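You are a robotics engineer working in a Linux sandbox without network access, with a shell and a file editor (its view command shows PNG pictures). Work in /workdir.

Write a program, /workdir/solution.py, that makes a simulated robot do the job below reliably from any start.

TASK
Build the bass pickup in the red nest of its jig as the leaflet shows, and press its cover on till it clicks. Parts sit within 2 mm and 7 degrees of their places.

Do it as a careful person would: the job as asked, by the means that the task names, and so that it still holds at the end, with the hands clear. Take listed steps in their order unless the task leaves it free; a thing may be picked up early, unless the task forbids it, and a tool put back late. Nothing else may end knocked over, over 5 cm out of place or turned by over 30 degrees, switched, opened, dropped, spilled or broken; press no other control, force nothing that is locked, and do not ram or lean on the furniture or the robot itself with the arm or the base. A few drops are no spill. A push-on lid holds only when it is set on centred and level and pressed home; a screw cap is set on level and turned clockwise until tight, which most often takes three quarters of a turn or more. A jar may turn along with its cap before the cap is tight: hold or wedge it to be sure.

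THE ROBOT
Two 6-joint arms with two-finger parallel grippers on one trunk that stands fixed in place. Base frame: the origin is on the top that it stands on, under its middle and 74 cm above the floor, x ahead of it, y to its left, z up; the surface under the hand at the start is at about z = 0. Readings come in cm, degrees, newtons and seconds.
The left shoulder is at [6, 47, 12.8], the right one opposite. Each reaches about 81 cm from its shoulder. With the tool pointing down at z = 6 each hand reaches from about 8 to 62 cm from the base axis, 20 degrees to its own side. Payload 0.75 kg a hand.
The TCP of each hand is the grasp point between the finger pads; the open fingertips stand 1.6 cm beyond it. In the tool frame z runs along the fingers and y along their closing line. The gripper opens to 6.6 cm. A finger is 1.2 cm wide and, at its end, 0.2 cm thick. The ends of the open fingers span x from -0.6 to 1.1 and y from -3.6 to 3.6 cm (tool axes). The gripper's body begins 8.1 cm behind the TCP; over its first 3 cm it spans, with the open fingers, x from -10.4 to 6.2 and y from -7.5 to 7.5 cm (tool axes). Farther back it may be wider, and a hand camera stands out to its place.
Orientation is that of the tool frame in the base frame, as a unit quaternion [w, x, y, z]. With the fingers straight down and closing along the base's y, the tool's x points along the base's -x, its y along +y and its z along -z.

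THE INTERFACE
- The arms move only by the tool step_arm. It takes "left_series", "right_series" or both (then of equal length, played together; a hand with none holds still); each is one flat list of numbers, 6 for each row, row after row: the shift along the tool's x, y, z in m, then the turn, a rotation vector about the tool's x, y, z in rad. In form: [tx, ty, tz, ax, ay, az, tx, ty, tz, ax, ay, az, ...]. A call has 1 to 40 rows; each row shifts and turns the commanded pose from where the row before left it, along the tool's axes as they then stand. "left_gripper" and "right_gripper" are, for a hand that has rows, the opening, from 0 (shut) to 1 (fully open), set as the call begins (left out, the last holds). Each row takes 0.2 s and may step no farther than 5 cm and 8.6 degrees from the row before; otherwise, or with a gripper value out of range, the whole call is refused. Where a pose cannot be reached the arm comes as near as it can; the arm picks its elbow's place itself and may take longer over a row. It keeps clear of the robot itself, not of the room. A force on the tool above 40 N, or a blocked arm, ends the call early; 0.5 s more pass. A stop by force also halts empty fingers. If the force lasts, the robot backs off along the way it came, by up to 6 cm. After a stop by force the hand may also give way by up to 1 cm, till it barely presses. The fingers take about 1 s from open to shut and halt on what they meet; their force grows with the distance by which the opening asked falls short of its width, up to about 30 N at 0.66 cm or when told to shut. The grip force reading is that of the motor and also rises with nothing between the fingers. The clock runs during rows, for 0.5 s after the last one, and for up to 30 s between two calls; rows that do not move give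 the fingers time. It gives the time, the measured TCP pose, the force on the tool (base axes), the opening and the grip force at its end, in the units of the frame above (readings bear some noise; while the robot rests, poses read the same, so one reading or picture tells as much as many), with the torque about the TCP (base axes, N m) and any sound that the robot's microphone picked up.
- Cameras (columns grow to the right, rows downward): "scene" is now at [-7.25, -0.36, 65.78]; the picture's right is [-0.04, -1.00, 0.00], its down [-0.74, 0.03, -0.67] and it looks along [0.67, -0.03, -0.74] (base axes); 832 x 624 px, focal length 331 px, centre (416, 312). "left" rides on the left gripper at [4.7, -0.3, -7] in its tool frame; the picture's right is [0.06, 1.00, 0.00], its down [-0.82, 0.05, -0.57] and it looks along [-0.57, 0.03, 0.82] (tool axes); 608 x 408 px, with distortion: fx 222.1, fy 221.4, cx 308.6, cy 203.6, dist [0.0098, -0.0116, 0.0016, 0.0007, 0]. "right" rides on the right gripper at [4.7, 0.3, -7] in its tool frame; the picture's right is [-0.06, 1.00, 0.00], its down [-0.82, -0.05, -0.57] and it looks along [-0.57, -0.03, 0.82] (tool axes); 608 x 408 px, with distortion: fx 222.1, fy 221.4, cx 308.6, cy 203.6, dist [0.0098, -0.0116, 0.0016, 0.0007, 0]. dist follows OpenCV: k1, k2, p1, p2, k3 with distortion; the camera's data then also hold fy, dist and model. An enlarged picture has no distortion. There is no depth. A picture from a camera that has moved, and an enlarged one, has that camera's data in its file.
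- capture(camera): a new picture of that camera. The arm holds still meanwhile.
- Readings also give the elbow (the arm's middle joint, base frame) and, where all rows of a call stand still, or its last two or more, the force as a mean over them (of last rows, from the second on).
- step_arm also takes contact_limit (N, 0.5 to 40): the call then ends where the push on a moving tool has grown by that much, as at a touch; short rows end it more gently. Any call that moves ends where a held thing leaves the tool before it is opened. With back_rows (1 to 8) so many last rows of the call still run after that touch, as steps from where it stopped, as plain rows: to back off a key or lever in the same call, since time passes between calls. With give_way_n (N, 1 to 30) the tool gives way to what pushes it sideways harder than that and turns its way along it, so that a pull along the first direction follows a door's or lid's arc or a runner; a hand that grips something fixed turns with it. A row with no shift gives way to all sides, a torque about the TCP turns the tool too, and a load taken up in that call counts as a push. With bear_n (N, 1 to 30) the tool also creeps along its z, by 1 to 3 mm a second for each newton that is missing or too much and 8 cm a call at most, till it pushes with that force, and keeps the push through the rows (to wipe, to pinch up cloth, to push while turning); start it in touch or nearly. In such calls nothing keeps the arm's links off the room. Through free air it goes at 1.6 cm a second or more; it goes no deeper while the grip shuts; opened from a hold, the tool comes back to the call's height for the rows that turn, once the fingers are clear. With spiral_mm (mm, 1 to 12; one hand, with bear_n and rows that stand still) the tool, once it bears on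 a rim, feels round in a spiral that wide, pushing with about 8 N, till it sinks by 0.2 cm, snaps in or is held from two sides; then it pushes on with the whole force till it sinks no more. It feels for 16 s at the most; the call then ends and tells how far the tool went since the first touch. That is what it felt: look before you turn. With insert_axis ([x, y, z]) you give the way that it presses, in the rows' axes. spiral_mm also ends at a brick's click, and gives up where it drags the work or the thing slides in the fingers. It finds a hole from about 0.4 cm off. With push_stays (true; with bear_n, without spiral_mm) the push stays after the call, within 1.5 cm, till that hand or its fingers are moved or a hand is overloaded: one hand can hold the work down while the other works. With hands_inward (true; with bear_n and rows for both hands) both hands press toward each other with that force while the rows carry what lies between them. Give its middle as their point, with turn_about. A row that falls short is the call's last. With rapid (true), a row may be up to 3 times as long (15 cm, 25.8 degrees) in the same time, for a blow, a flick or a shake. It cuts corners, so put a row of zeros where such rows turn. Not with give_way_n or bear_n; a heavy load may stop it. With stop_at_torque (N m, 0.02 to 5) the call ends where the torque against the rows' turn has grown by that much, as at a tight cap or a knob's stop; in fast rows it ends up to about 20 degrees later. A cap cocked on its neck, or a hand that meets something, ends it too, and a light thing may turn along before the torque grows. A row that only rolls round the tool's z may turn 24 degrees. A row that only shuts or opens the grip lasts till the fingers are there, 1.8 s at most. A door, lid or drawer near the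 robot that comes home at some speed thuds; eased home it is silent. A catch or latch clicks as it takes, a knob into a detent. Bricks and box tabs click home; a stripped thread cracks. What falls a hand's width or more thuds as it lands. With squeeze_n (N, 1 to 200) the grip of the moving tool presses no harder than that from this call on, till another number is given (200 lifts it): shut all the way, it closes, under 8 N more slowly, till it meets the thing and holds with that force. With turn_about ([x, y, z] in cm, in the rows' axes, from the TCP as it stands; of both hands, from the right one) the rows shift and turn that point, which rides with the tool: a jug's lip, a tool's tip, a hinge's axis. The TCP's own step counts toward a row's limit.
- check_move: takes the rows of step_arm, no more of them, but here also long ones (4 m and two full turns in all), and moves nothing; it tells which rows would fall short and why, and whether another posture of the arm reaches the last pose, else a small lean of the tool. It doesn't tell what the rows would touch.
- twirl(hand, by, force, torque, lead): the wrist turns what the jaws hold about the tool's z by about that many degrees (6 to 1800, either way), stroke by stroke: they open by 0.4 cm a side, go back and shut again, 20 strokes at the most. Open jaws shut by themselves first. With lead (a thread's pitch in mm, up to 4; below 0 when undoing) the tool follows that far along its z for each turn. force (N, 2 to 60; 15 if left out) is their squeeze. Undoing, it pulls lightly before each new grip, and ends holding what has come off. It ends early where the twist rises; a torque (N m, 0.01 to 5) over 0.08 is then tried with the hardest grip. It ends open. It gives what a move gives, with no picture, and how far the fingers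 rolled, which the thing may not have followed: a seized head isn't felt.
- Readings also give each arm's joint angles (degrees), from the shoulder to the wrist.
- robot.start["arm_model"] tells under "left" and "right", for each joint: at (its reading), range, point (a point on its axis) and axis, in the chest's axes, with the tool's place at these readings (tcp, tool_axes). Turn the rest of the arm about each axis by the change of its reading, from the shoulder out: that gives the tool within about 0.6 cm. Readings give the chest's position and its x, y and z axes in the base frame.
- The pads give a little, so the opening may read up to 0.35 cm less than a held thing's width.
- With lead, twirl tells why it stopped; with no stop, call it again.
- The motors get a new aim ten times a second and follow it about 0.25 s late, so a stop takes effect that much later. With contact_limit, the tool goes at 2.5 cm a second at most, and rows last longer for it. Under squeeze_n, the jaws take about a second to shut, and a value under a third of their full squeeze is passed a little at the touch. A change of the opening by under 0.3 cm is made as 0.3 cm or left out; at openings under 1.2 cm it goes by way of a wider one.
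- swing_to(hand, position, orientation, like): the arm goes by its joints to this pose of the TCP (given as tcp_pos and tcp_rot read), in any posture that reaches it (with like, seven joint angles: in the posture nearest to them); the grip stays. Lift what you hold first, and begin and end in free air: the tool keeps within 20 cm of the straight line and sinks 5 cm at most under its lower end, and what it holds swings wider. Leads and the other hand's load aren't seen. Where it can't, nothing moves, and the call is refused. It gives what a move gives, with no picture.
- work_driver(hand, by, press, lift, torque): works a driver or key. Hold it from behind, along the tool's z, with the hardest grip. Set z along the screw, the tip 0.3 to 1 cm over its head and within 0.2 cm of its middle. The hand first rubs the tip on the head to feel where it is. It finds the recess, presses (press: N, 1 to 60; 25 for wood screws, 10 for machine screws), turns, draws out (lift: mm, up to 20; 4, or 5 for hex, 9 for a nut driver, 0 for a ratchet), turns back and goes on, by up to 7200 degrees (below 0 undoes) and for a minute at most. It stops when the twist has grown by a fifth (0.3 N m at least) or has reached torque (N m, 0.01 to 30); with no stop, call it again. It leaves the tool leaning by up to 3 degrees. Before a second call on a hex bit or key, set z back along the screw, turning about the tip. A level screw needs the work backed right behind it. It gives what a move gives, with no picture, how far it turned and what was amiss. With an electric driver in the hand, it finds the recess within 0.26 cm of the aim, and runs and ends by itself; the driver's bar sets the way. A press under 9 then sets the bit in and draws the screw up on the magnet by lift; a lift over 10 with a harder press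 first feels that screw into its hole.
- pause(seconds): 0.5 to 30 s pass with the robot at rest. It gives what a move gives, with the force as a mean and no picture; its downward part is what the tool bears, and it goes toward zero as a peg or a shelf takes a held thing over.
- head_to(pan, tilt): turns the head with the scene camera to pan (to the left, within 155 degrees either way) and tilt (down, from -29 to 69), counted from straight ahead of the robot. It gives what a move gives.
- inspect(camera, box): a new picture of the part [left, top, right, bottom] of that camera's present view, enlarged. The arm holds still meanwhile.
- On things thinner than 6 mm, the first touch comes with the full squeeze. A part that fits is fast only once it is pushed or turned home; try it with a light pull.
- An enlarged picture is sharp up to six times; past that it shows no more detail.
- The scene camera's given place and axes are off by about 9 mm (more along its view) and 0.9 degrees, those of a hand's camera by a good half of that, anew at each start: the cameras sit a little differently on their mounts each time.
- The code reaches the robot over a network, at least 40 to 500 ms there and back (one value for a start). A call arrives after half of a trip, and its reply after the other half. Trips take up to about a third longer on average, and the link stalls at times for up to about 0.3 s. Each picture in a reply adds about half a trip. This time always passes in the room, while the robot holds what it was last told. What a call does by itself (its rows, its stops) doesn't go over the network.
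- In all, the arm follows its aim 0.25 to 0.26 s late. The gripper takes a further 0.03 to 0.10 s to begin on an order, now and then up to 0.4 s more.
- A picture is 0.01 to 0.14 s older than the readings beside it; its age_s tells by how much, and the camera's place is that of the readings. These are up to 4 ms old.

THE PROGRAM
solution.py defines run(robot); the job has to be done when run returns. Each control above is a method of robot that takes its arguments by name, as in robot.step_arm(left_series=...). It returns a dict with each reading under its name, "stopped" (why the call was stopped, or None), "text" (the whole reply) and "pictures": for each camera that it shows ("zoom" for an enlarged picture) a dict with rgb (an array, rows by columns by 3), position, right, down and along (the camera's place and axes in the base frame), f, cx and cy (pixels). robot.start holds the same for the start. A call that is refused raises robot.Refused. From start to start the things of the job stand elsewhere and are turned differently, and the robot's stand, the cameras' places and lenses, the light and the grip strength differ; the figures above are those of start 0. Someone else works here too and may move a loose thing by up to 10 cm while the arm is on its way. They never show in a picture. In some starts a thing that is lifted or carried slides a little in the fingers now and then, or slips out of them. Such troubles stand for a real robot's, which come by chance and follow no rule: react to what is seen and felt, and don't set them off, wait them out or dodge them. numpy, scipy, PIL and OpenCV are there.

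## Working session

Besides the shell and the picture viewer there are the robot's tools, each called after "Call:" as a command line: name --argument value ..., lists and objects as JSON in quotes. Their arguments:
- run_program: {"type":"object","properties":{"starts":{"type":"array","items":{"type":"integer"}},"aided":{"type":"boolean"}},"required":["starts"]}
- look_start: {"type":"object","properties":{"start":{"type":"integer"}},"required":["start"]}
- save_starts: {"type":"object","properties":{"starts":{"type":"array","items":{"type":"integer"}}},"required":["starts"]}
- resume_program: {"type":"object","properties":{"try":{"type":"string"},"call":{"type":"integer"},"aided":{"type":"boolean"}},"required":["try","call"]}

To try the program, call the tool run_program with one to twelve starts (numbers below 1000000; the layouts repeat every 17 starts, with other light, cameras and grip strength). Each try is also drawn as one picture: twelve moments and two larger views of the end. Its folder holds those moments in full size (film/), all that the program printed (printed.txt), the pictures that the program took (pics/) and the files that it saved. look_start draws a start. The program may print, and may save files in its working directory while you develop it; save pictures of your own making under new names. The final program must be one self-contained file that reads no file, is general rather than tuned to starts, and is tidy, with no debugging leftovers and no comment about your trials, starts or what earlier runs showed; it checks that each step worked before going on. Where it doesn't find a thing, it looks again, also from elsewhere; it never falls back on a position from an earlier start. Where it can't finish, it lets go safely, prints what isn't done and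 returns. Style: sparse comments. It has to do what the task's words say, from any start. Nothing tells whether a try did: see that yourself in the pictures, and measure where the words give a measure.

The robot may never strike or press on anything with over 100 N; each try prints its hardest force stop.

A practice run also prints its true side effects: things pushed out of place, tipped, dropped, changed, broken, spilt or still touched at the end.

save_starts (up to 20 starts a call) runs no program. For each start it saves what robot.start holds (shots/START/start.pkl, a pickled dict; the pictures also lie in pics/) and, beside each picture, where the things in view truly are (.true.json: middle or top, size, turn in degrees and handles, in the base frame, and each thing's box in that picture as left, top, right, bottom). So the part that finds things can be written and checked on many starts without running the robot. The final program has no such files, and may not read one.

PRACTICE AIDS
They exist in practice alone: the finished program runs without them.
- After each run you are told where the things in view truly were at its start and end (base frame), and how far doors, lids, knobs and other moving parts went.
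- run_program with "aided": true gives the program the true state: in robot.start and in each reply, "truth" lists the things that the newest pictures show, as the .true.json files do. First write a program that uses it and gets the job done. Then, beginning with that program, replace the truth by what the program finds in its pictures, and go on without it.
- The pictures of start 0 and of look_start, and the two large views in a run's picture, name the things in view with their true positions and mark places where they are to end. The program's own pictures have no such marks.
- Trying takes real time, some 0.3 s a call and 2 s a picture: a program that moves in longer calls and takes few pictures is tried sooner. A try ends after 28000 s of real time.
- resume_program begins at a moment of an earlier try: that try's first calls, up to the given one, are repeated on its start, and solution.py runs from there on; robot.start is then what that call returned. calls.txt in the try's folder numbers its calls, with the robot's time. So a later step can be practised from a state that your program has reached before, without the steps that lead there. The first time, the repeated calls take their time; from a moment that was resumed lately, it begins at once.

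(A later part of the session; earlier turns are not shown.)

```bash
cd /workdir && cat src/a_geom.py src/b_shape.py src/c_models.py
```

```text
"""Builds the bass pickup in the red nest of its jig. Lengths are in cm, angles in radians."""
import functools
import itertools

import cv2
import numpy as np
from scipy.spatial.transform import Rotation

DEG = np.pi / 180
UP = np.array([0.0, 0.0, 1.0])
HERE = np.eye(4)
SIDES = (-1, 1)


# ---------------------------------------------------------------- rigid poses

def rot(v):
    return cv2.Rodrigues(np.asarray(v, float))[0]


def rotvec(R):
    return Rotation.from_matrix(R[:3, :3]).as_rotvec()


def about_y(a):
    return np.array([[np.cos(a), 0, np.sin(a)], [0, 1, 0], [-np.sin(a), 0, np.cos(a)]])


def about_z(a):
    return np.array([[np.cos(a), -np.sin(a), 0], [np.sin(a), np.cos(a), 0], [0, 0, 1]])


def pose(p=(0, 0, 0), R=None):
    T = np.eye(4)
    T[:3, 3] = p
    if R is not None:
        T[:3, :3] = R
    return T


def flat(x, y, z=0.0, yaw=0.0):
    return pose((x, y, z), about_z(yaw))


def inv(T):
    return pose(-T[:3, :3].T @ T[:3, 3], T[:3, :3].T)


def carry(T, P):
    return np.asarray(P, float) @ T[:3, :3].T + T[:3, 3]


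def nudge(T, d):
    """Shifts T by d[:3] and turns it by d[3:] about its own origin, both in the outer frame's axes."""
    return pose(T[:3, 3] + d[:3], rot(d[3:]) @ T[:3, :3])


def gap(A, B):
    """The nudge that takes B to A."""
    return np.r_[A[:3, 3] - B[:3, 3], rotvec(A[:3, :3] @ B[:3, :3].T)]


def lever(arm):
    """Turns a nudge about one point into the same motion about a point that lies this far from it."""
    A = np.eye(6)
    A[:3, 3:] = np.cross(np.eye(3), arm).T
    return A


def both(R):
    """The rotation R as it acts on a nudge."""
    return np.kron(np.eye(2), R[:3, :3])


def lifted(T, dz):
    return pose(T[:3, 3] + UP * dz, T[:3, :3])


def yaw_of(T):
    return np.arctan2(T[1, 0], T[0, 0])


def lean_of(T):
    return np.arccos(np.clip(T[2, 2], -1, 1))


def wrap(a, period=2 * np.pi):
    return (a + period / 2) % period - period / 2


def unit(v):
    return v / (np.linalg.norm(v, axis=-1, keepdims=True) + 1e-12)


def norm(v):
    return float(np.linalg.norm(v))


def ramp(x, low, high):
    return np.clip((x - low) / (high - low), 0, 1)


def spread(xy, z, tilt, yaw):
    """Covariance of a pose from its standard deviations (cm, cm, degrees, degrees)."""
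    return np.diag(np.r_[np.ones(2) * xy, z, np.ones(2) * tilt * DEG, yaw * DEG] ** 2)


# ---------------------------------------------------------------- models of the things

class Outline:
    """A rectangle with round corners, which also serves for circles."""

    def __init__(self, length, width, radius=0.0, x=0.0, y=0.0):
        self.half = np.array([length, width]) / 2 - radius
        self.radius = radius
        self.mid = np.array([x, y])

    def distance(self, xy):
        q = np.abs(xy - self.mid) - self.half
        return np.linalg.norm(np.maximum(q, 0), axis=-1) + np.minimum(q.max(-1), 0) - self.radius

    def corners(self, count):
        a = (np.arange(4 * count) + 0.5) * np.pi / 2 / count
        n = np.c_[np.cos(a), np.sin(a)]
        return self.mid + np.sign(n) * self.half + n * self.radius, n

    def samples(self, step):
        P, N = [], []
        if self.radius > 0:
            p, n = self.corners(max(4, round(self.radius * 2.2 / step)))
            P.append(p)
            N.append(n)
        for k in (0, 1):
            if self.half[k] < 0.02:
                continue
            count = max(4, round(2 * self.half[k] / step))
            end = self.half[k] - (0.06 if self.radius == 0 else step / 2)
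            for side in (-1, 1):
                p, n = np.zeros((count, 2)), np.zeros((count, 2))
                p[:, k] = np.linspace(-end, end, count)
                p[:, 1 - k] = side * (self.half[1 - k] + self.radius)
                n[:, 1 - k] = side
                P.append(p + self.mid)
                N.append(n)
        return np.vstack(P), np.vstack(N)


def circle(radius, x=0.0, y=0.0):
    return Outline(2 * radius, 2 * radius, radius, x, y)


class Shape:
    """Sampled edges of a thing and its height map, which tells what it hides. Its origin is under its middle."""
    CELL = 0.025

    def __init__(self, name, length, width, height, step=0.2):
        self.name, self.step = name, step
        self.size = np.array([length, width, height])
        self.P, self.along, self.wall, self.facing = (np.zeros((0, 3)) for _ in range(4))
        self.weight = np.zeros(0)
        self.solids = []
        self.corner = -self.size[:2] / 2 - 0.1
        axes = [np.arange(c, -c, self.CELL) + self.CELL / 2 for c in self.corner]
        self.grid = np.stack(np.meshgrid(*axes, indexing="ij"), -1)
        self.top = np.full(self.grid.shape[:2], -99.0)

    def add(self, P, along, weight, wall=0.0, facing=0.0):
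        self.P = np.vstack([self.P, P])
        self.along = np.vstack([self.along, np.broadcast_to(along, P.shape)])
        self.wall = np.vstack([self.wall, np.broadcast_to(wall, P.shape)])
        self.facing = np.vstack([self.facing, np.broadcast_to(facing, P.shape)])
        self.weight = np.r_[self.weight, np.full(len(P), weight)]

    def edge(self, outline, z, weight=1.0, wall=0.0, keep=None):
        """A level edge; wall is the height of the face that rises from it, which has to be in view."""
        p, n = outline.samples(self.step)
        if keep is not None:
            p, n = p[keep(p)], n[keep(p)]
        if weight > 0:
            self.add(np.c_[p, np.full(len(p), z)], np.c_[-n[:, 1], n[:, 0], np.zeros(len(p))], weight, UP * wall)

    def uprights(self, outline, z0, z1, weight=1.0):
        """Sharp upright edges, or the lines where round walls turn out of view."""
        p, n = outline.corners(9 if outline.radius > 0 else 1)
        for z in np.linspace(z0 + 0.08, z1 - 0.08, max(2, round((z1 - z0) / self.step))):
            self.add(np.c_[p, np.full(len(p), z)], UP, weight, facing=np.c_[n, np.zeros(len(p))] * (outline.radius > 0))

    def fill(self, outline, z, margin=-0.025):
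        self.top[outline.distance(self.grid) < margin] = z

    def block(self, outline, z0, z1, rim=1.0, foot=1.0):
        self.solids.append((outline, z1))
        self.fill(outline, z1)
        self.edge(outline, z1, rim)
        self.edge(outline, z0, foot, z1 - z0)

    def pocket(self, outline, z0, z1, rim=1.0, foot=1.0):
        self.fill(outline, z0, 0.025)
        self.edge(outline, z1, rim)
        self.edge(outline, z0, foot, z1 - z0)

    def distance(self, P):
        """How far points (in this thing's frame) are from its bulk; below zero inside it."""
        return np.min([np.maximum(outline.distance(P[..., :2]), np.abs(P[..., 2] - top / 2) - top / 2)
                       for outline, top in self.solids], 0)

    def hull(self, step=1.0):
        """Points round the foot and the top of each of its solids."""
        rings = [np.vstack([outline.samples(step)[0], outline.corners(1)[0]]) for outline, _ in self.solids]
        return [np.vstack([np.c_[ring, np.full(len(ring), z)] for z in (0, top)])
                for ring, (_, top) in zip(rings, self.solids)]

    def hides(self, P, eye):
        """Which points (in this thing's frame) it hides from the eye."""
        ray = eye - P
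        ray[np.abs(ray) < 1e-9] = 1e-9
        low = (np.r_[self.corner, 0] - P) / ray
        high = (np.r_[-self.corner, self.size[2]] - P) / ray
        enter = np.maximum(np.minimum(low, high).max(1), 0)
        leave = np.minimum(np.maximum(low, high).min(1), 1)
        hidden = np.zeros(len(P), bool)
        i = np.flatnonzero(leave > enter)
        t = enter[i, None] + (leave - enter)[i, None] * np.linspace(0.015, 1, 28) ** 1.4
        Q = P[i, None] + ray[i, None] * t[..., None]
        cell = np.clip(((Q[..., :2] - self.corner) / self.CELL).astype(int), 0, np.array(self.top.shape) - 1)
        hidden[i] = (self.top[cell[..., 0], cell[..., 1]] > Q[..., 2] + 0.01).any(1)
        return hidden


PLATE_TOP, NEST_FLOOR, NEST_TOP = 0.76, 1.38, 1.71
FLANGE, GROOVE_FLOOR, BASE_TOP, PIN_TOP = 0.24, 0.25, 0.55, 1.9
BAR_HEIGHT, COIL_HEIGHT, POLE_HEIGHT, COVER_HEIGHT = 0.9, 1.2, 2.1, 2.3
POLE_RADIUS, ROW, SIDE_GROOVE = 0.475, 1.2, 1.99
HOLES = (-2.85, -0.95, 0.95, 2.85)


def jig_shape():
    s = Shape("jig", 14.93, 9.1, NEST_TOP, 0.25)
    s.block(Outline(14.93, 9.1, 0.77), 0, PLATE_TOP, foot=0)
    outer, inner, floor = Outline(10.21, 5.99), Outline(9.66, 5.45), Outline(8, 5.4)
    s.fill(outer, NEST_TOP)
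    s.fill(inner, NEST_FLOOR, 0.025)
    s.fill(Outline(4.42, 7), PLATE_TOP, 0.025)
    s.fill(floor, NEST_FLOOR)
    for outline, low, high, keep in ((outer, PLATE_TOP, NEST_TOP, lambda p: np.abs(p[:, 0]) > 2.35),
                                     (inner, NEST_FLOOR, NEST_TOP, lambda p: np.abs(p[:, 0]) > 2.35),
                                     (floor, PLATE_TOP, NEST_FLOOR, lambda p: np.abs(p[:, 0]) < 2.0)):
        s.edge(outline, high, keep=keep)
        s.edge(outline, low, 0.6, high - low, keep)
    s.uprights(outer, PLATE_TOP, NEST_TOP)
    s.solids.append((floor, NEST_FLOOR))
    for x in SIDES:
        s.solids.append((Outline(2.9, 6.0, 0, 3.66 * x), NEST_TOP))
        for y in SIDES:
            s.edge(circle(0.36, 6.415 * x, 3.607 * y), PLATE_TOP + 0.03, 0.4)
            s.add(np.array([[2.21 * x, v * y, NEST_TOP] for v in (2.8, 2.86, 2.92)]), [0, 1, 0], 1.0)
    return s


def rack_shape():
    s = Shape("rack", 15.95, 8.45, 1.4, 0.25)
    s.block(Outline(15.94, 8.44, 0.5), 0, 1.4, rim=0.6, foot=0)
    for x in (-6, -2, 2, 6):
        for y in SIDES:
            s.edge(circle(0.515, x, 2.25 * y), 1.4)
    return s


def rest_shape():
    s = Shape("rest", 6.8, 4.3, 1.0)
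    s.block(Outline(5.2, 1.2), 0, 0.2, foot=0)
    for x in SIDES:
        s.block(Outline(0.8, 4.3, 0, 3.0 * x), 0, 1.0, foot=0.6)
    return s


def base_shape():
    s = Shape("base plate", 9.5, 5.28, PIN_TOP)
    s.block(Outline(9.48, 5.26, 1.0), 0, FLANGE, foot=0)
    s.block(Outline(9.0, 4.77, 0.82), FLANGE, BASE_TOP, rim=0.7, foot=0.4)
    s.pocket(Outline(6.69, 1.28), GROOVE_FLOOR, BASE_TOP, foot=0.5)
    for y in SIDES:
        s.pocket(Outline(6.09, 0.575, 0, 0, SIDE_GROOVE * y), GROOVE_FLOOR, BASE_TOP, foot=0.5)
        for x in SIDES:
            pin = circle(0.16, 3.9 * x, ROW * y)
            s.fill(pin, 1.85)
            s.solids.append((pin, PIN_TOP))
            s.uprights(pin, BASE_TOP + 0.2, 1.65, 0.6)
    return s


def bar_shape(name, length, width, height):
    s = Shape(name, length, width, height, 0.12)
    s.block(Outline(length, width), 0, height, foot=0.6)
    s.uprights(Outline(length, width), 0, height, 0.6)
    return s


def coil_shape():
    s = Shape("coil", 8.8, 2.3, COIL_HEIGHT)
    s.block(Outline(8.79, 2.3, 1.15), 0, COIL_HEIGHT, foot=0.4)
    for x in HOLES:
        s.pocket(circle(0.51, x), 0, COIL_HEIGHT, foot=0)
    for x in SIDES:
        s.pocket(circle(0.195, 3.9 * x), 0, COIL_HEIGHT, rim=0.7, foot=0)
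    return s


def pole_shape():
    s = Shape("pole piece", 0.95, 0.95, POLE_HEIGHT, 0.07)
    s.solids.append((circle(POLE_RADIUS), POLE_HEIGHT))
    s.fill(circle(POLE_RADIUS), POLE_HEIGHT - 0.1)
    s.fill(circle(0.39), POLE_HEIGHT)
    s.edge(circle(0.39), POLE_HEIGHT)
    s.edge(circle(POLE_RADIUS), POLE_HEIGHT - 0.115)
    s.edge(circle(POLE_RADIUS), 0.115, 0.6, 1.9)
    s.uprights(circle(POLE_RADIUS), 0.1, POLE_HEIGHT - 0.1, 0.6)
    return s


def cover_shape():
    s = Shape("cover", 9.5, 5.3, COVER_HEIGHT)
    s.block(Outline(9.5, 5.3, 1.04), 0, COVER_HEIGHT, foot=0.5)
    s.uprights(Outline(9.5, 5.3, 1.04), 0, COVER_HEIGHT)
    for x in HOLES:
        for y in SIDES:
            s.pocket(circle(0.515, x, ROW * y), COVER_HEIGHT - 0.14, COVER_HEIGHT, foot=0.6)
    return s


def finger_shape(opening):
    """Silhouette lines of the fingers in the hand's frame: origin between the tips, x to the camera, z up."""
    s = Shape("fingers", 1, 1, 0.01)
    lines = (((0.5, 0, 0), (-0.5, 0, 0), 0.12, 0.88, 12), ((0.5, 0.154, 0), (0.905, 1.042, 2), 0.03, 1, 24),
             ((-0.5, 0, 0), (-1.176, 0.185, 2), 0.05, 1, 24), ((0.5, 0, 0), (0.5, 0.154, 0), 0.35, 0.65, 3))
    for y in SIDES:
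        for a, b, first, last, count in lines:
            a, b = ((np.array(p) + [0, opening / 2 - 0.008, 0]) * [1, y, 1] for p in (a, b))
            s.add(a + (b - a) * np.linspace(first, last, count)[:, None], unit(b - a), 1.0)
    return s


JIG, RACK, REST = jig_shape(), rack_shape(), rest_shape()
BASE, COIL, POLE, COVER = base_shape(), coil_shape(), pole_shape(), cover_shape()
MAGNET = bar_shape("magnet", 6.57, 1.18, BAR_HEIGHT)
SPACER = bar_shape("spacer", 5.98, 0.5, BAR_HEIGHT)



def finger_hulls(opening, heights=(0, 2, 5.5)):
    """Corners of the two fingers at some heights above their tips, in the hand's frame."""
    corners = [[x, opening / 2 + y, z] for z in heights
               for x, y in ((0.5 + 0.2 * z, 0.154 + 0.444 * z), (0.5 + 0.2 * z, 0),
                            (-0.5 - 0.34 * z, 0.09 * z), (-0.5 - 0.34 * z, 0.154 + 0.3 * z))]
    return [np.array(corners) * [1, side, 1] for side in SIDES]
```

```bash
cd /workdir && cat src/d_vision.py src/g_rig.py src/e_kin.py
```

```text
# ---------------------------------------------------------------- fitting models to pictures

class View:
    """A picture without distortion, with the pose of its camera."""

    def __init__(self, picture, camera):
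        self.rgb = picture["rgb"]
        self.f = picture["f"]
        self.centre = np.array([picture["cx"], picture["cy"]]) - 0.5
        self.size = np.array(self.rgb.shape[1::-1])
        self.camera = camera
        self.light = cv2.GaussianBlur(self.rgb.astype(np.float32) + 40, (0, 0), 0.8)
        self.free = np.ones(self.rgb.shape[:2], bool)
        self.grains = {}

    def project(self, P):
        Q = carry(inv(self.camera), P)
        return self.centre + self.f * Q[..., :2] / np.maximum(Q[..., 2:], 0.5)

    def ray(self, uv):
        xy = (np.asarray(uv) - self.centre) / self.f
        return np.concatenate([xy, np.ones_like(xy[..., :1])], -1) @ self.camera[:3, :3].T

    def on_level(self, uv, z):
        d = self.ray(uv)
        return self.camera[:3, 3] + d * (z - self.camera[2, 3]) / d[..., 2:]

    def shows(self, uv, margin=3):
        inside = ((uv > margin) & (uv < self.size - 1 - margin)).all(-1)
        u = np.clip(uv, 0, self.size - 1).astype(int)
        return inside & self.free[u[..., 1], u[..., 0]]

    def blot(self, hulls, grow=0):
        """The pixels that convex bodies cover, each given by its corner points."""
        mask = np.zeros(self.free.shape, np.uint8)
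        for P in hulls:
            corners = cv2.convexHull(np.round(self.project(P)).astype(np.int32))
            cv2.fillConvexPoly(mask, corners, 1)
            if grow:
                cv2.polylines(mask, [corners], True, 1, 2 * grow)
        return mask > 0

    def sample(self, image, uv):
        uv = uv.astype(np.float32)
        return cv2.remap(image, uv[..., 0], uv[..., 1], cv2.INTER_LINEAR, borderMode=cv2.BORDER_REPLICATE)

    def grain(self, shrink):
        """Edge directions as doubled angles, at a coarser scale."""
        if shrink not in self.grains:
            small = cv2.resize(self.light, None, fx=1 / shrink, fy=1 / shrink, interpolation=cv2.INTER_AREA)
            free = cv2.resize(self.free.astype(np.float32), small.shape[1::-1], interpolation=cv2.INTER_AREA)
            self.grains[shrink] = edge_directions(np.log(small)) * (free > 0.99)[..., None]
        return self.grains[shrink]


def edge_directions(light):
    gx, gy = cv2.Sobel(light, -1, 1, 0) / 8, cv2.Sobel(light, -1, 0, 1) / 8
    xx, yy, xy = (gx * gx).mean(2), (gy * gy).mean(2), (gx * gy).mean(2)
    return cv2.GaussianBlur(np.dstack([xx - yy, 2 * xy]) / (xx + yy + 0.03 ** 2)[..., None], (0, 0), 0.7)


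def visible(view, shape, T, others=()):
    """Indices of the shape's edge samples that the view shows, with other (shape, pose) pairs in the way."""
    eye = carry(inv(T), view.camera[:3, 3])
    sight = eye - shape.P
    level = unit(sight * [1, 1, 0])
    keep = np.abs((shape.facing * level).sum(1)) < 0.088
    across = unit(np.cross(shape.along, sight))
    width = np.abs((shape.wall * across).sum(1)) * view.f / np.linalg.norm(sight, axis=1)
    keep &= (width > 3) | ~shape.wall.any(1)
    keep &= np.abs((unit(sight) * shape.along).sum(1)) < 0.97
    i = np.flatnonzero(keep & view.shows(view.project(carry(T, shape.P))))
    i = i[~shape.hides(shape.P[i], eye)]
    for other, U in others:
        i = i[~other.hides(carry(inv(U) @ T, shape.P[i]), carry(inv(U), view.camera[:3, 3]))]
    return i


def in_sight(view, pieces, T, others):
    """Points, directions and weights of the edge samples that show of a rigid group of (shape, pose) pieces."""
    placed = [(shape, T @ U) for shape, U in pieces]
    P, along, weight = [], [], []
    for k, (shape, U) in enumerate(pieces):
        i = visible(view, shape, T @ U, [*others, *placed[:k], *placed[k + 1:]])
        P.append(carry(U, shape.P[i]))
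        along.append(shape.along[i] @ U[:3, :3].T)
        weight.append(shape.weight[i])
    return np.vstack(P), np.vstack(along), np.concatenate(weight)


def edge_pixels(view, T, P, along):
    uv = view.project(carry(T, P))
    t = unit(view.project(carry(T, P + 0.01 * along)) - uv)
    return uv, np.c_[-t[:, 1], t[:, 0]]


def pixel_motion(view, T, P, n):
    """How far the points' pixels move along n for a nudge of T."""
    P = carry(T, P)
    Q = carry(inv(view.camera), P)
    pull = np.c_[n, -(n * Q[:, :2]).sum(1) / Q[:, 2]] * (view.f / Q[:, 2:]) @ view.camera[:3, :3].T
    return np.c_[pull, np.cross(P - T[:3, 3], pull)]


def nearest_edges(view, uv, n, reach):
    """Offset along n to the best edge near each pixel, and how distinct that edge is (0 to 1)."""
    step = 0.5 if reach < 5 else 1.0
    s = np.arange(-reach - 2 * step, reach + 2.1 * step, step)
    line = uv[:, None] + s[None, :, None] * n[:, None]
    aside = np.c_[n[:, 1], -n[:, 0]][:, None]
    profile = sum(view.sample(view.light, line + k * aside) for k in (-1.5, 0, 1.5)) / 3
    g = np.sqrt(((profile[:, 2:] - profile[:, :-2]) ** 2).mean(2)) / (2 * step)
    a, b, c = g[:, :-2], g[:, 1:-1], g[:, 2:]
    s = s[2:-2]
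    contrast = b / profile[:, 2:-2].mean(2)
    distinct = contrast ** 2 / (contrast ** 2 + 0.018 ** 2) * ((b >= a) & (b > c))
    k = (distinct * contrast ** 0.3 * np.exp(-(s / reach) ** 2 * 1.5)).argmax(1)
    a, b, c, distinct = (m[np.arange(len(k)), k] for m in (a, b, c, distinct))
    offset = s[k] + step * np.clip(0.5 * (a - c) / np.minimum(a - 2 * b + c, -1e-9), -0.5, 0.5)
    return offset, distinct


class Fit:
    """A pose found in a picture. info and pull are what the picture alone tells of it (curvature and slope of its
    likelihood), score is the share of its edges that show, and surprise how far it lies from what was expected."""

    def __init__(self, T, count, score=0.0, info=np.zeros((6, 6)), pull=np.zeros(6), surprise=0.0):
        self.T, self.count, self.score, self.info, self.pull, self.surprise = T, count, score, info, pull, surprise
        self.merit = score * min(1, count / 30) - 0.004 * surprise

    def softened(self, floor):
        """info and pull, if the fit as a whole may be off by an error of this covariance."""
        soften = np.linalg.inv(np.eye(6) + self.info @ floor)
        return soften @ self.info, soften @ self.pull


def refine(view, pieces, T, prior, doubt, others=(), reaches=(4, 3, 2, 2)):
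    """Fits a rigid group of pieces to the picture's edges, from T on, held by a prior pose and its covariance."""
    hold = np.linalg.inv(doubt)
    for turn, reach in enumerate(reaches):
        if turn % 2 == 0:
            P, along, weight = in_sight(view, pieces, T, others)
        if len(P) < 12:
            return Fit(T, len(P))
        uv, n = edge_pixels(view, T, P, along)
        offset, distinct = nearest_edges(view, uv, n, reach)
        J = pixel_motion(view, T, P, n)
        # Neighbouring samples share their errors, so many tell little more than few.
        noise = (0.3 * reach) ** 2 * max(1.0, len(P) / 60)
        d, miss = np.zeros(6), gap(prior, T)
        for _ in range(4):
            w = weight * distinct / (1 + ((offset - J @ d) / (0.3 * reach)) ** 2) / noise
            info = (J * w[:, None]).T @ J
            d = np.linalg.solve(info + hold, J.T @ (w * offset) + hold @ miss)
        T = nudge(T, d)
    left, miss = offset - J @ d, gap(prior, T)
    score = (weight * distinct * np.exp(-left ** 2)).sum() / weight.sum()
    return Fit(T, len(P), score, info, J.T @ (w * left), miss @ hold @ miss)


def variants(J, n, doubt, step, most=110):
    """Nudges that cover the ways in which a thing's outline may differ from the expected one, other than by a shift."""
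    root = np.linalg.cholesky(doubt)
    bent = J @ root
    bent -= n @ np.linalg.lstsq(n, bent, rcond=None)[0]
    _, size, ways = np.linalg.svd(bent / np.sqrt(len(n)), full_matrices=False)
    while True:
        strides = step / np.maximum(size, 1e-6)
        grid = np.array(list(itertools.product(*(np.arange(-int(2.5 / s), int(2.5 / s) + 1) * s for s in strides))))
        grid = grid[np.linalg.norm(grid, axis=1) < 2.7]
        if len(grid) <= most:
            return grid @ ways @ root.T
        step *= 1.2


def locate(view, pieces, prior, doubt, others=(), tries=3):
    """Searches the range that the prior leaves open, then refines the best few matches."""
    P, along, weight = in_sight(view, pieces, prior, others)
    if len(P) < 12:
        return Fit(prior, len(P))
    P, along, weight = (a[::len(P) // 200 + 1] for a in (P, along, weight))
    uv, n = edge_pixels(view, prior, P, along)
    shifts = np.vstack([pixel_motion(view, prior, P, np.tile(axis, (len(P), 1))).mean(0) for axis in np.eye(2)])
    wander = np.sqrt(np.linalg.eigvalsh(shifts @ doubt @ shifts.T)[-1])
    shrink = int(np.clip(round(min(np.ptp(uv, axis=0).max() / 45, wander / 4)), 1, 6))
    reach = int(np.clip(2.7 * wander / shrink, 3, 70))
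    grain = cv2.copyMakeBorder(view.grain(shrink), *[reach + 1] * 4, cv2.BORDER_CONSTANT, value=0)
    across, down = cv2.split(grain)
    span = np.arange(-reach, reach + 1) ** 2
    far = (span[:, None] + span[None]) / reach ** 2
    hold, found = np.linalg.inv(doubt), []
    for d in variants(pixel_motion(view, prior, P, n), n, doubt, 1.3 * shrink):
        T = nudge(prior, d)
        moved, m = edge_pixels(view, T, P, along)
        moved += (uv - moved).mean(0)
        cells = np.clip(((moved + 0.5) / shrink).astype(int) + 1, 0, np.array(across.shape[::-1]) - len(far))
        total = np.zeros(far.shape, np.float32)
        for (u, v), (a, b), w in zip(cells.tolist(), m.tolist(), weight.tolist()):
            window = np.s_[v:v + len(far), u:u + len(far)]
            total += across[window] * (w * (a * a - b * b)) + down[window] * (w * 2 * a * b)
        total = total / weight.sum() - 0.04 * far - 0.002 * d @ hold @ d
        for _ in range(2):
            v, u = np.unravel_index(total.argmax(), total.shape)
            found.append((total[v, u], T, moved + np.array([u - reach, v - reach]) * shrink))
            total[max(v - 2, 0):v + 3, max(u - 2, 0):u + 3] = -1
    fits = []
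    for _, T, goal in sorted(found, key=lambda item: -item[0])[:tries]:
        for _ in range(3):
            uv, n = edge_pixels(view, T, P, along)
            J = pixel_motion(view, T, P, n) * 5 / shrink / np.sqrt(len(P))
            miss = ((goal - uv) * n).sum(1) * 5 / shrink / np.sqrt(len(P))
            T = nudge(T, np.linalg.solve(J.T @ J + hold, J.T @ miss + hold @ gap(prior, T)))
        wide = (2 + 2 * shrink, 2 + shrink, 3, 3, 2, 2)
        fits.append(refine(view, pieces, T, prior, doubt, others, wide))
    return max(fits, key=lambda fit: fit.merit)


# ---------------------------------------------------------------- calibration from what the cameras see

class Head:
    """The scene camera, whose given pose has six errors."""

    def __init__(self):
        self.errors, self.doubt = np.zeros(6), spread(1.0, 1.0, 1.0, 1.0)

    def camera(self, given):
        return nudge(given, self.errors)

    def sensitivity(self, given, point):
        return lever(point - given[:3, 3])


class Thing:
    """Something that stands still: its pose, and what was believed of it before the cameras measured it."""

    def __init__(self, shape, T, doubt, relayed=False):
        self.shape, self.T, self.prior, self.doubt, self.relayed = shape, T, T, doubt, relayed


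class Rig:
    """Finds the errors of the arms and cameras, and the poses of things, that best explain all sightings."""
    FLOOR = spread(0.025, 0.03, 0.2, 0.08)

    def __init__(self, eyes):
        self.eyes, self.things, self.sightings = eyes, [], []
        self.slots, self.size = {}, 0
        for eye in eyes:
            self.enter(eye, len(eye.errors))
        self.solve()

    def enter(self, item, count):
        self.slots[item] = np.arange(self.size, self.size + count)
        self.size += count

    def doubt(self, eye, state, thing):
        """Covariance of the thing's pose as this eye will see it."""
        J, slots = eye.sensitivity(state, thing.T[:3, 3]), self.slots[eye]
        if thing in self.slots:
            J, slots = np.c_[J, -np.eye(6)], np.r_[slots, self.slots[thing]]
        own = 0 if thing in self.slots else thing.doubt
        return J @ self.covariance[np.ix_(slots, slots)] @ J.T + own + 4 * self.FLOOR

    def add(self, eye, state, view, thing, fit):
        """Takes in a sighting, and gives the thing's pose with the errors that are peculiar to this sighting."""
        if thing not in self.slots:
            self.enter(thing, 6)
            self.things.append(thing)
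        (info, pull), local = fit.softened(self.FLOOR), both(view.camera).T
        self.sightings.append((eye, state, thing, inv(view.camera) @ fit.T, local @ info @ local.T, local @ pull))
        for robust in (False, True, True):
            self.solve(robust)
        camera = eye.camera(state)
        force = fit.info @ gap(camera @ inv(view.camera) @ fit.T, thing.T) + fit.pull
        return nudge(thing.T, np.linalg.solve(fit.info + np.linalg.inv(2 * self.FLOOR), force))

    def solve(self, robust=False):
        A, b = np.zeros((self.size, self.size)), np.zeros(self.size)
        for item, slots in self.slots.items():
            hold = np.linalg.inv(item.doubt)
            A[np.ix_(slots, slots)] += hold
            b[slots] += hold @ (-item.errors if item in self.eyes else gap(item.prior, item.T))
        for eye, state, thing, seen, info, pull in self.sightings:
            camera = eye.camera(state)
            T, R = camera @ seen, both(camera)
            info = R @ info @ R.T
            force = info @ gap(T, thing.T) + R @ pull
            misfit = force @ np.linalg.solve(info + np.eye(6), force)
            weight = 1 / (1 + misfit / 15) if robust else 1.0
            J = np.c_[-eye.sensitivity(state, T[:3, 3]), np.eye(6)]
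            slots = np.r_[self.slots[eye], self.slots[thing]]
            A[np.ix_(slots, slots)] += weight * J.T @ info @ J
            b[slots] += weight * J.T @ force
        self.covariance = np.linalg.inv(A)
        step = self.covariance @ b
        for eye in self.eyes:
            eye.errors = eye.errors + step[self.slots[eye]]
        for thing in self.things:
            thing.T = nudge(thing.T, step[self.slots[thing]])


# ---------------------------------------------------------------- the arms

class Chain:
    """An arm's kinematics. Joints: azimuth, upper arm from upright, elbow, forearm roll, wrist pitch, twist."""
    JOINTS = [0, 1, 3, 4, 5, 6]
    ROUNDING = np.r_[[0.004] * 3, [0.035 * DEG] * 9]

    def __init__(self, start, side):
        model = start["arm_model"][side]
        points = np.array([*model["point"], model["tcp"]]) + np.round(start["chest position"], 1)
        self.side, self.shoulder = side, points[1]
        self.upper, self.fore, self.hand = (norm(points[a] - points[b]) for a, b in ((1, 3), (3, 5), (5, 7)))
        q = self.inverse(pose(points[7], np.transpose(model["tool_axes"])))
        self.sense = np.sign((self.forward(q, True)[1][3:].T * np.array(model["axis"])[self.JOINTS]).sum(1)) * DEG
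        self.zero = q - self.sense * np.array(model["at"])[self.JOINTS]

    def reading(self, reply):
        """The joint angles that best fit all the rounded readings."""
        q = self.zero + self.sense * np.array(reply[self.side + "_joint angles"])[self.JOINTS]
        w, x, y, z = reply[self.side + "_tcp_rot"]
        T, J = self.forward(q, True)
        miss = gap(pose(reply[self.side + "_tcp_pos"], Rotation.from_quat([x, y, z, w]).as_matrix()), T)
        A, b = np.vstack([J, np.eye(6)]) / self.ROUNDING[:, None], np.r_[miss, np.zeros(6)] / self.ROUNDING
        return q + np.linalg.lstsq(A, b, rcond=None)[0]

    def forward(self, q, jacobian=False):
        turned = about_z(q[0])
        elbow = self.shoulder + self.upper * turned @ about_y(q[1])[:, 2]
        forearm = turned @ about_y(q[1] + q[2])
        wrist = elbow + self.fore * forearm[:, 2]
        bent = forearm @ about_z(q[3]) @ about_y(q[4])
        T = pose(wrist + self.hand * bent[:, 2], bent @ about_z(q[5]))
        if not jacobian:
            return T
        axes = np.array([UP, turned[:, 1], turned[:, 1], forearm[:, 2], bent[:, 1], bent[:, 2]])
        levers = T[:3, 3] - np.array([self.shoulder, self.shoulder, elbow, wrist, wrist, wrist])
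        return T, np.c_[np.cross(axes, levers), axes].T

    def inverse(self, T):
        w = T[:3, 3] - self.hand * T[:3, 2] - self.shoulder
        bend = np.arccos(np.clip((w @ w - self.upper ** 2 - self.fore ** 2) / (2 * self.upper * self.fore), -1, 1))
        fold = np.arctan2(self.fore * np.sin(bend), self.upper + self.fore * np.cos(bend))
        azimuth, lean = np.arctan2(w[1], w[0]), np.arctan2(np.hypot(w[0], w[1]), w[2]) - fold
        R = (about_z(azimuth) @ about_y(lean + bend)).T @ T[:3, :3]
        return np.array([azimuth, lean, bend, np.arctan2(R[1, 2], R[0, 2]), np.arccos(np.clip(R[2, 2], -1, 1)),
                         np.arctan2(R[2, 1], -R[2, 0])])


def rows_between(A, B):
    """Rows from A to B, rounded as the robot rounds them, and the pose at which they end."""
    rows = []
    for left in range(int(max(norm(B[:3, 3] - A[:3, 3]) / 4.8, norm(gap(B, A)[3:]) / (8.3 * DEG))) + 1, 0, -1):
        rest = inv(A) @ B
        rows.append(np.round(np.r_[rest[:3, 3] / 100, rotvec(rest)] / left, 4))
        A = A @ pose(rows[-1][:3] * 100, rot(rows[-1][3:]))
    return rows, A
```

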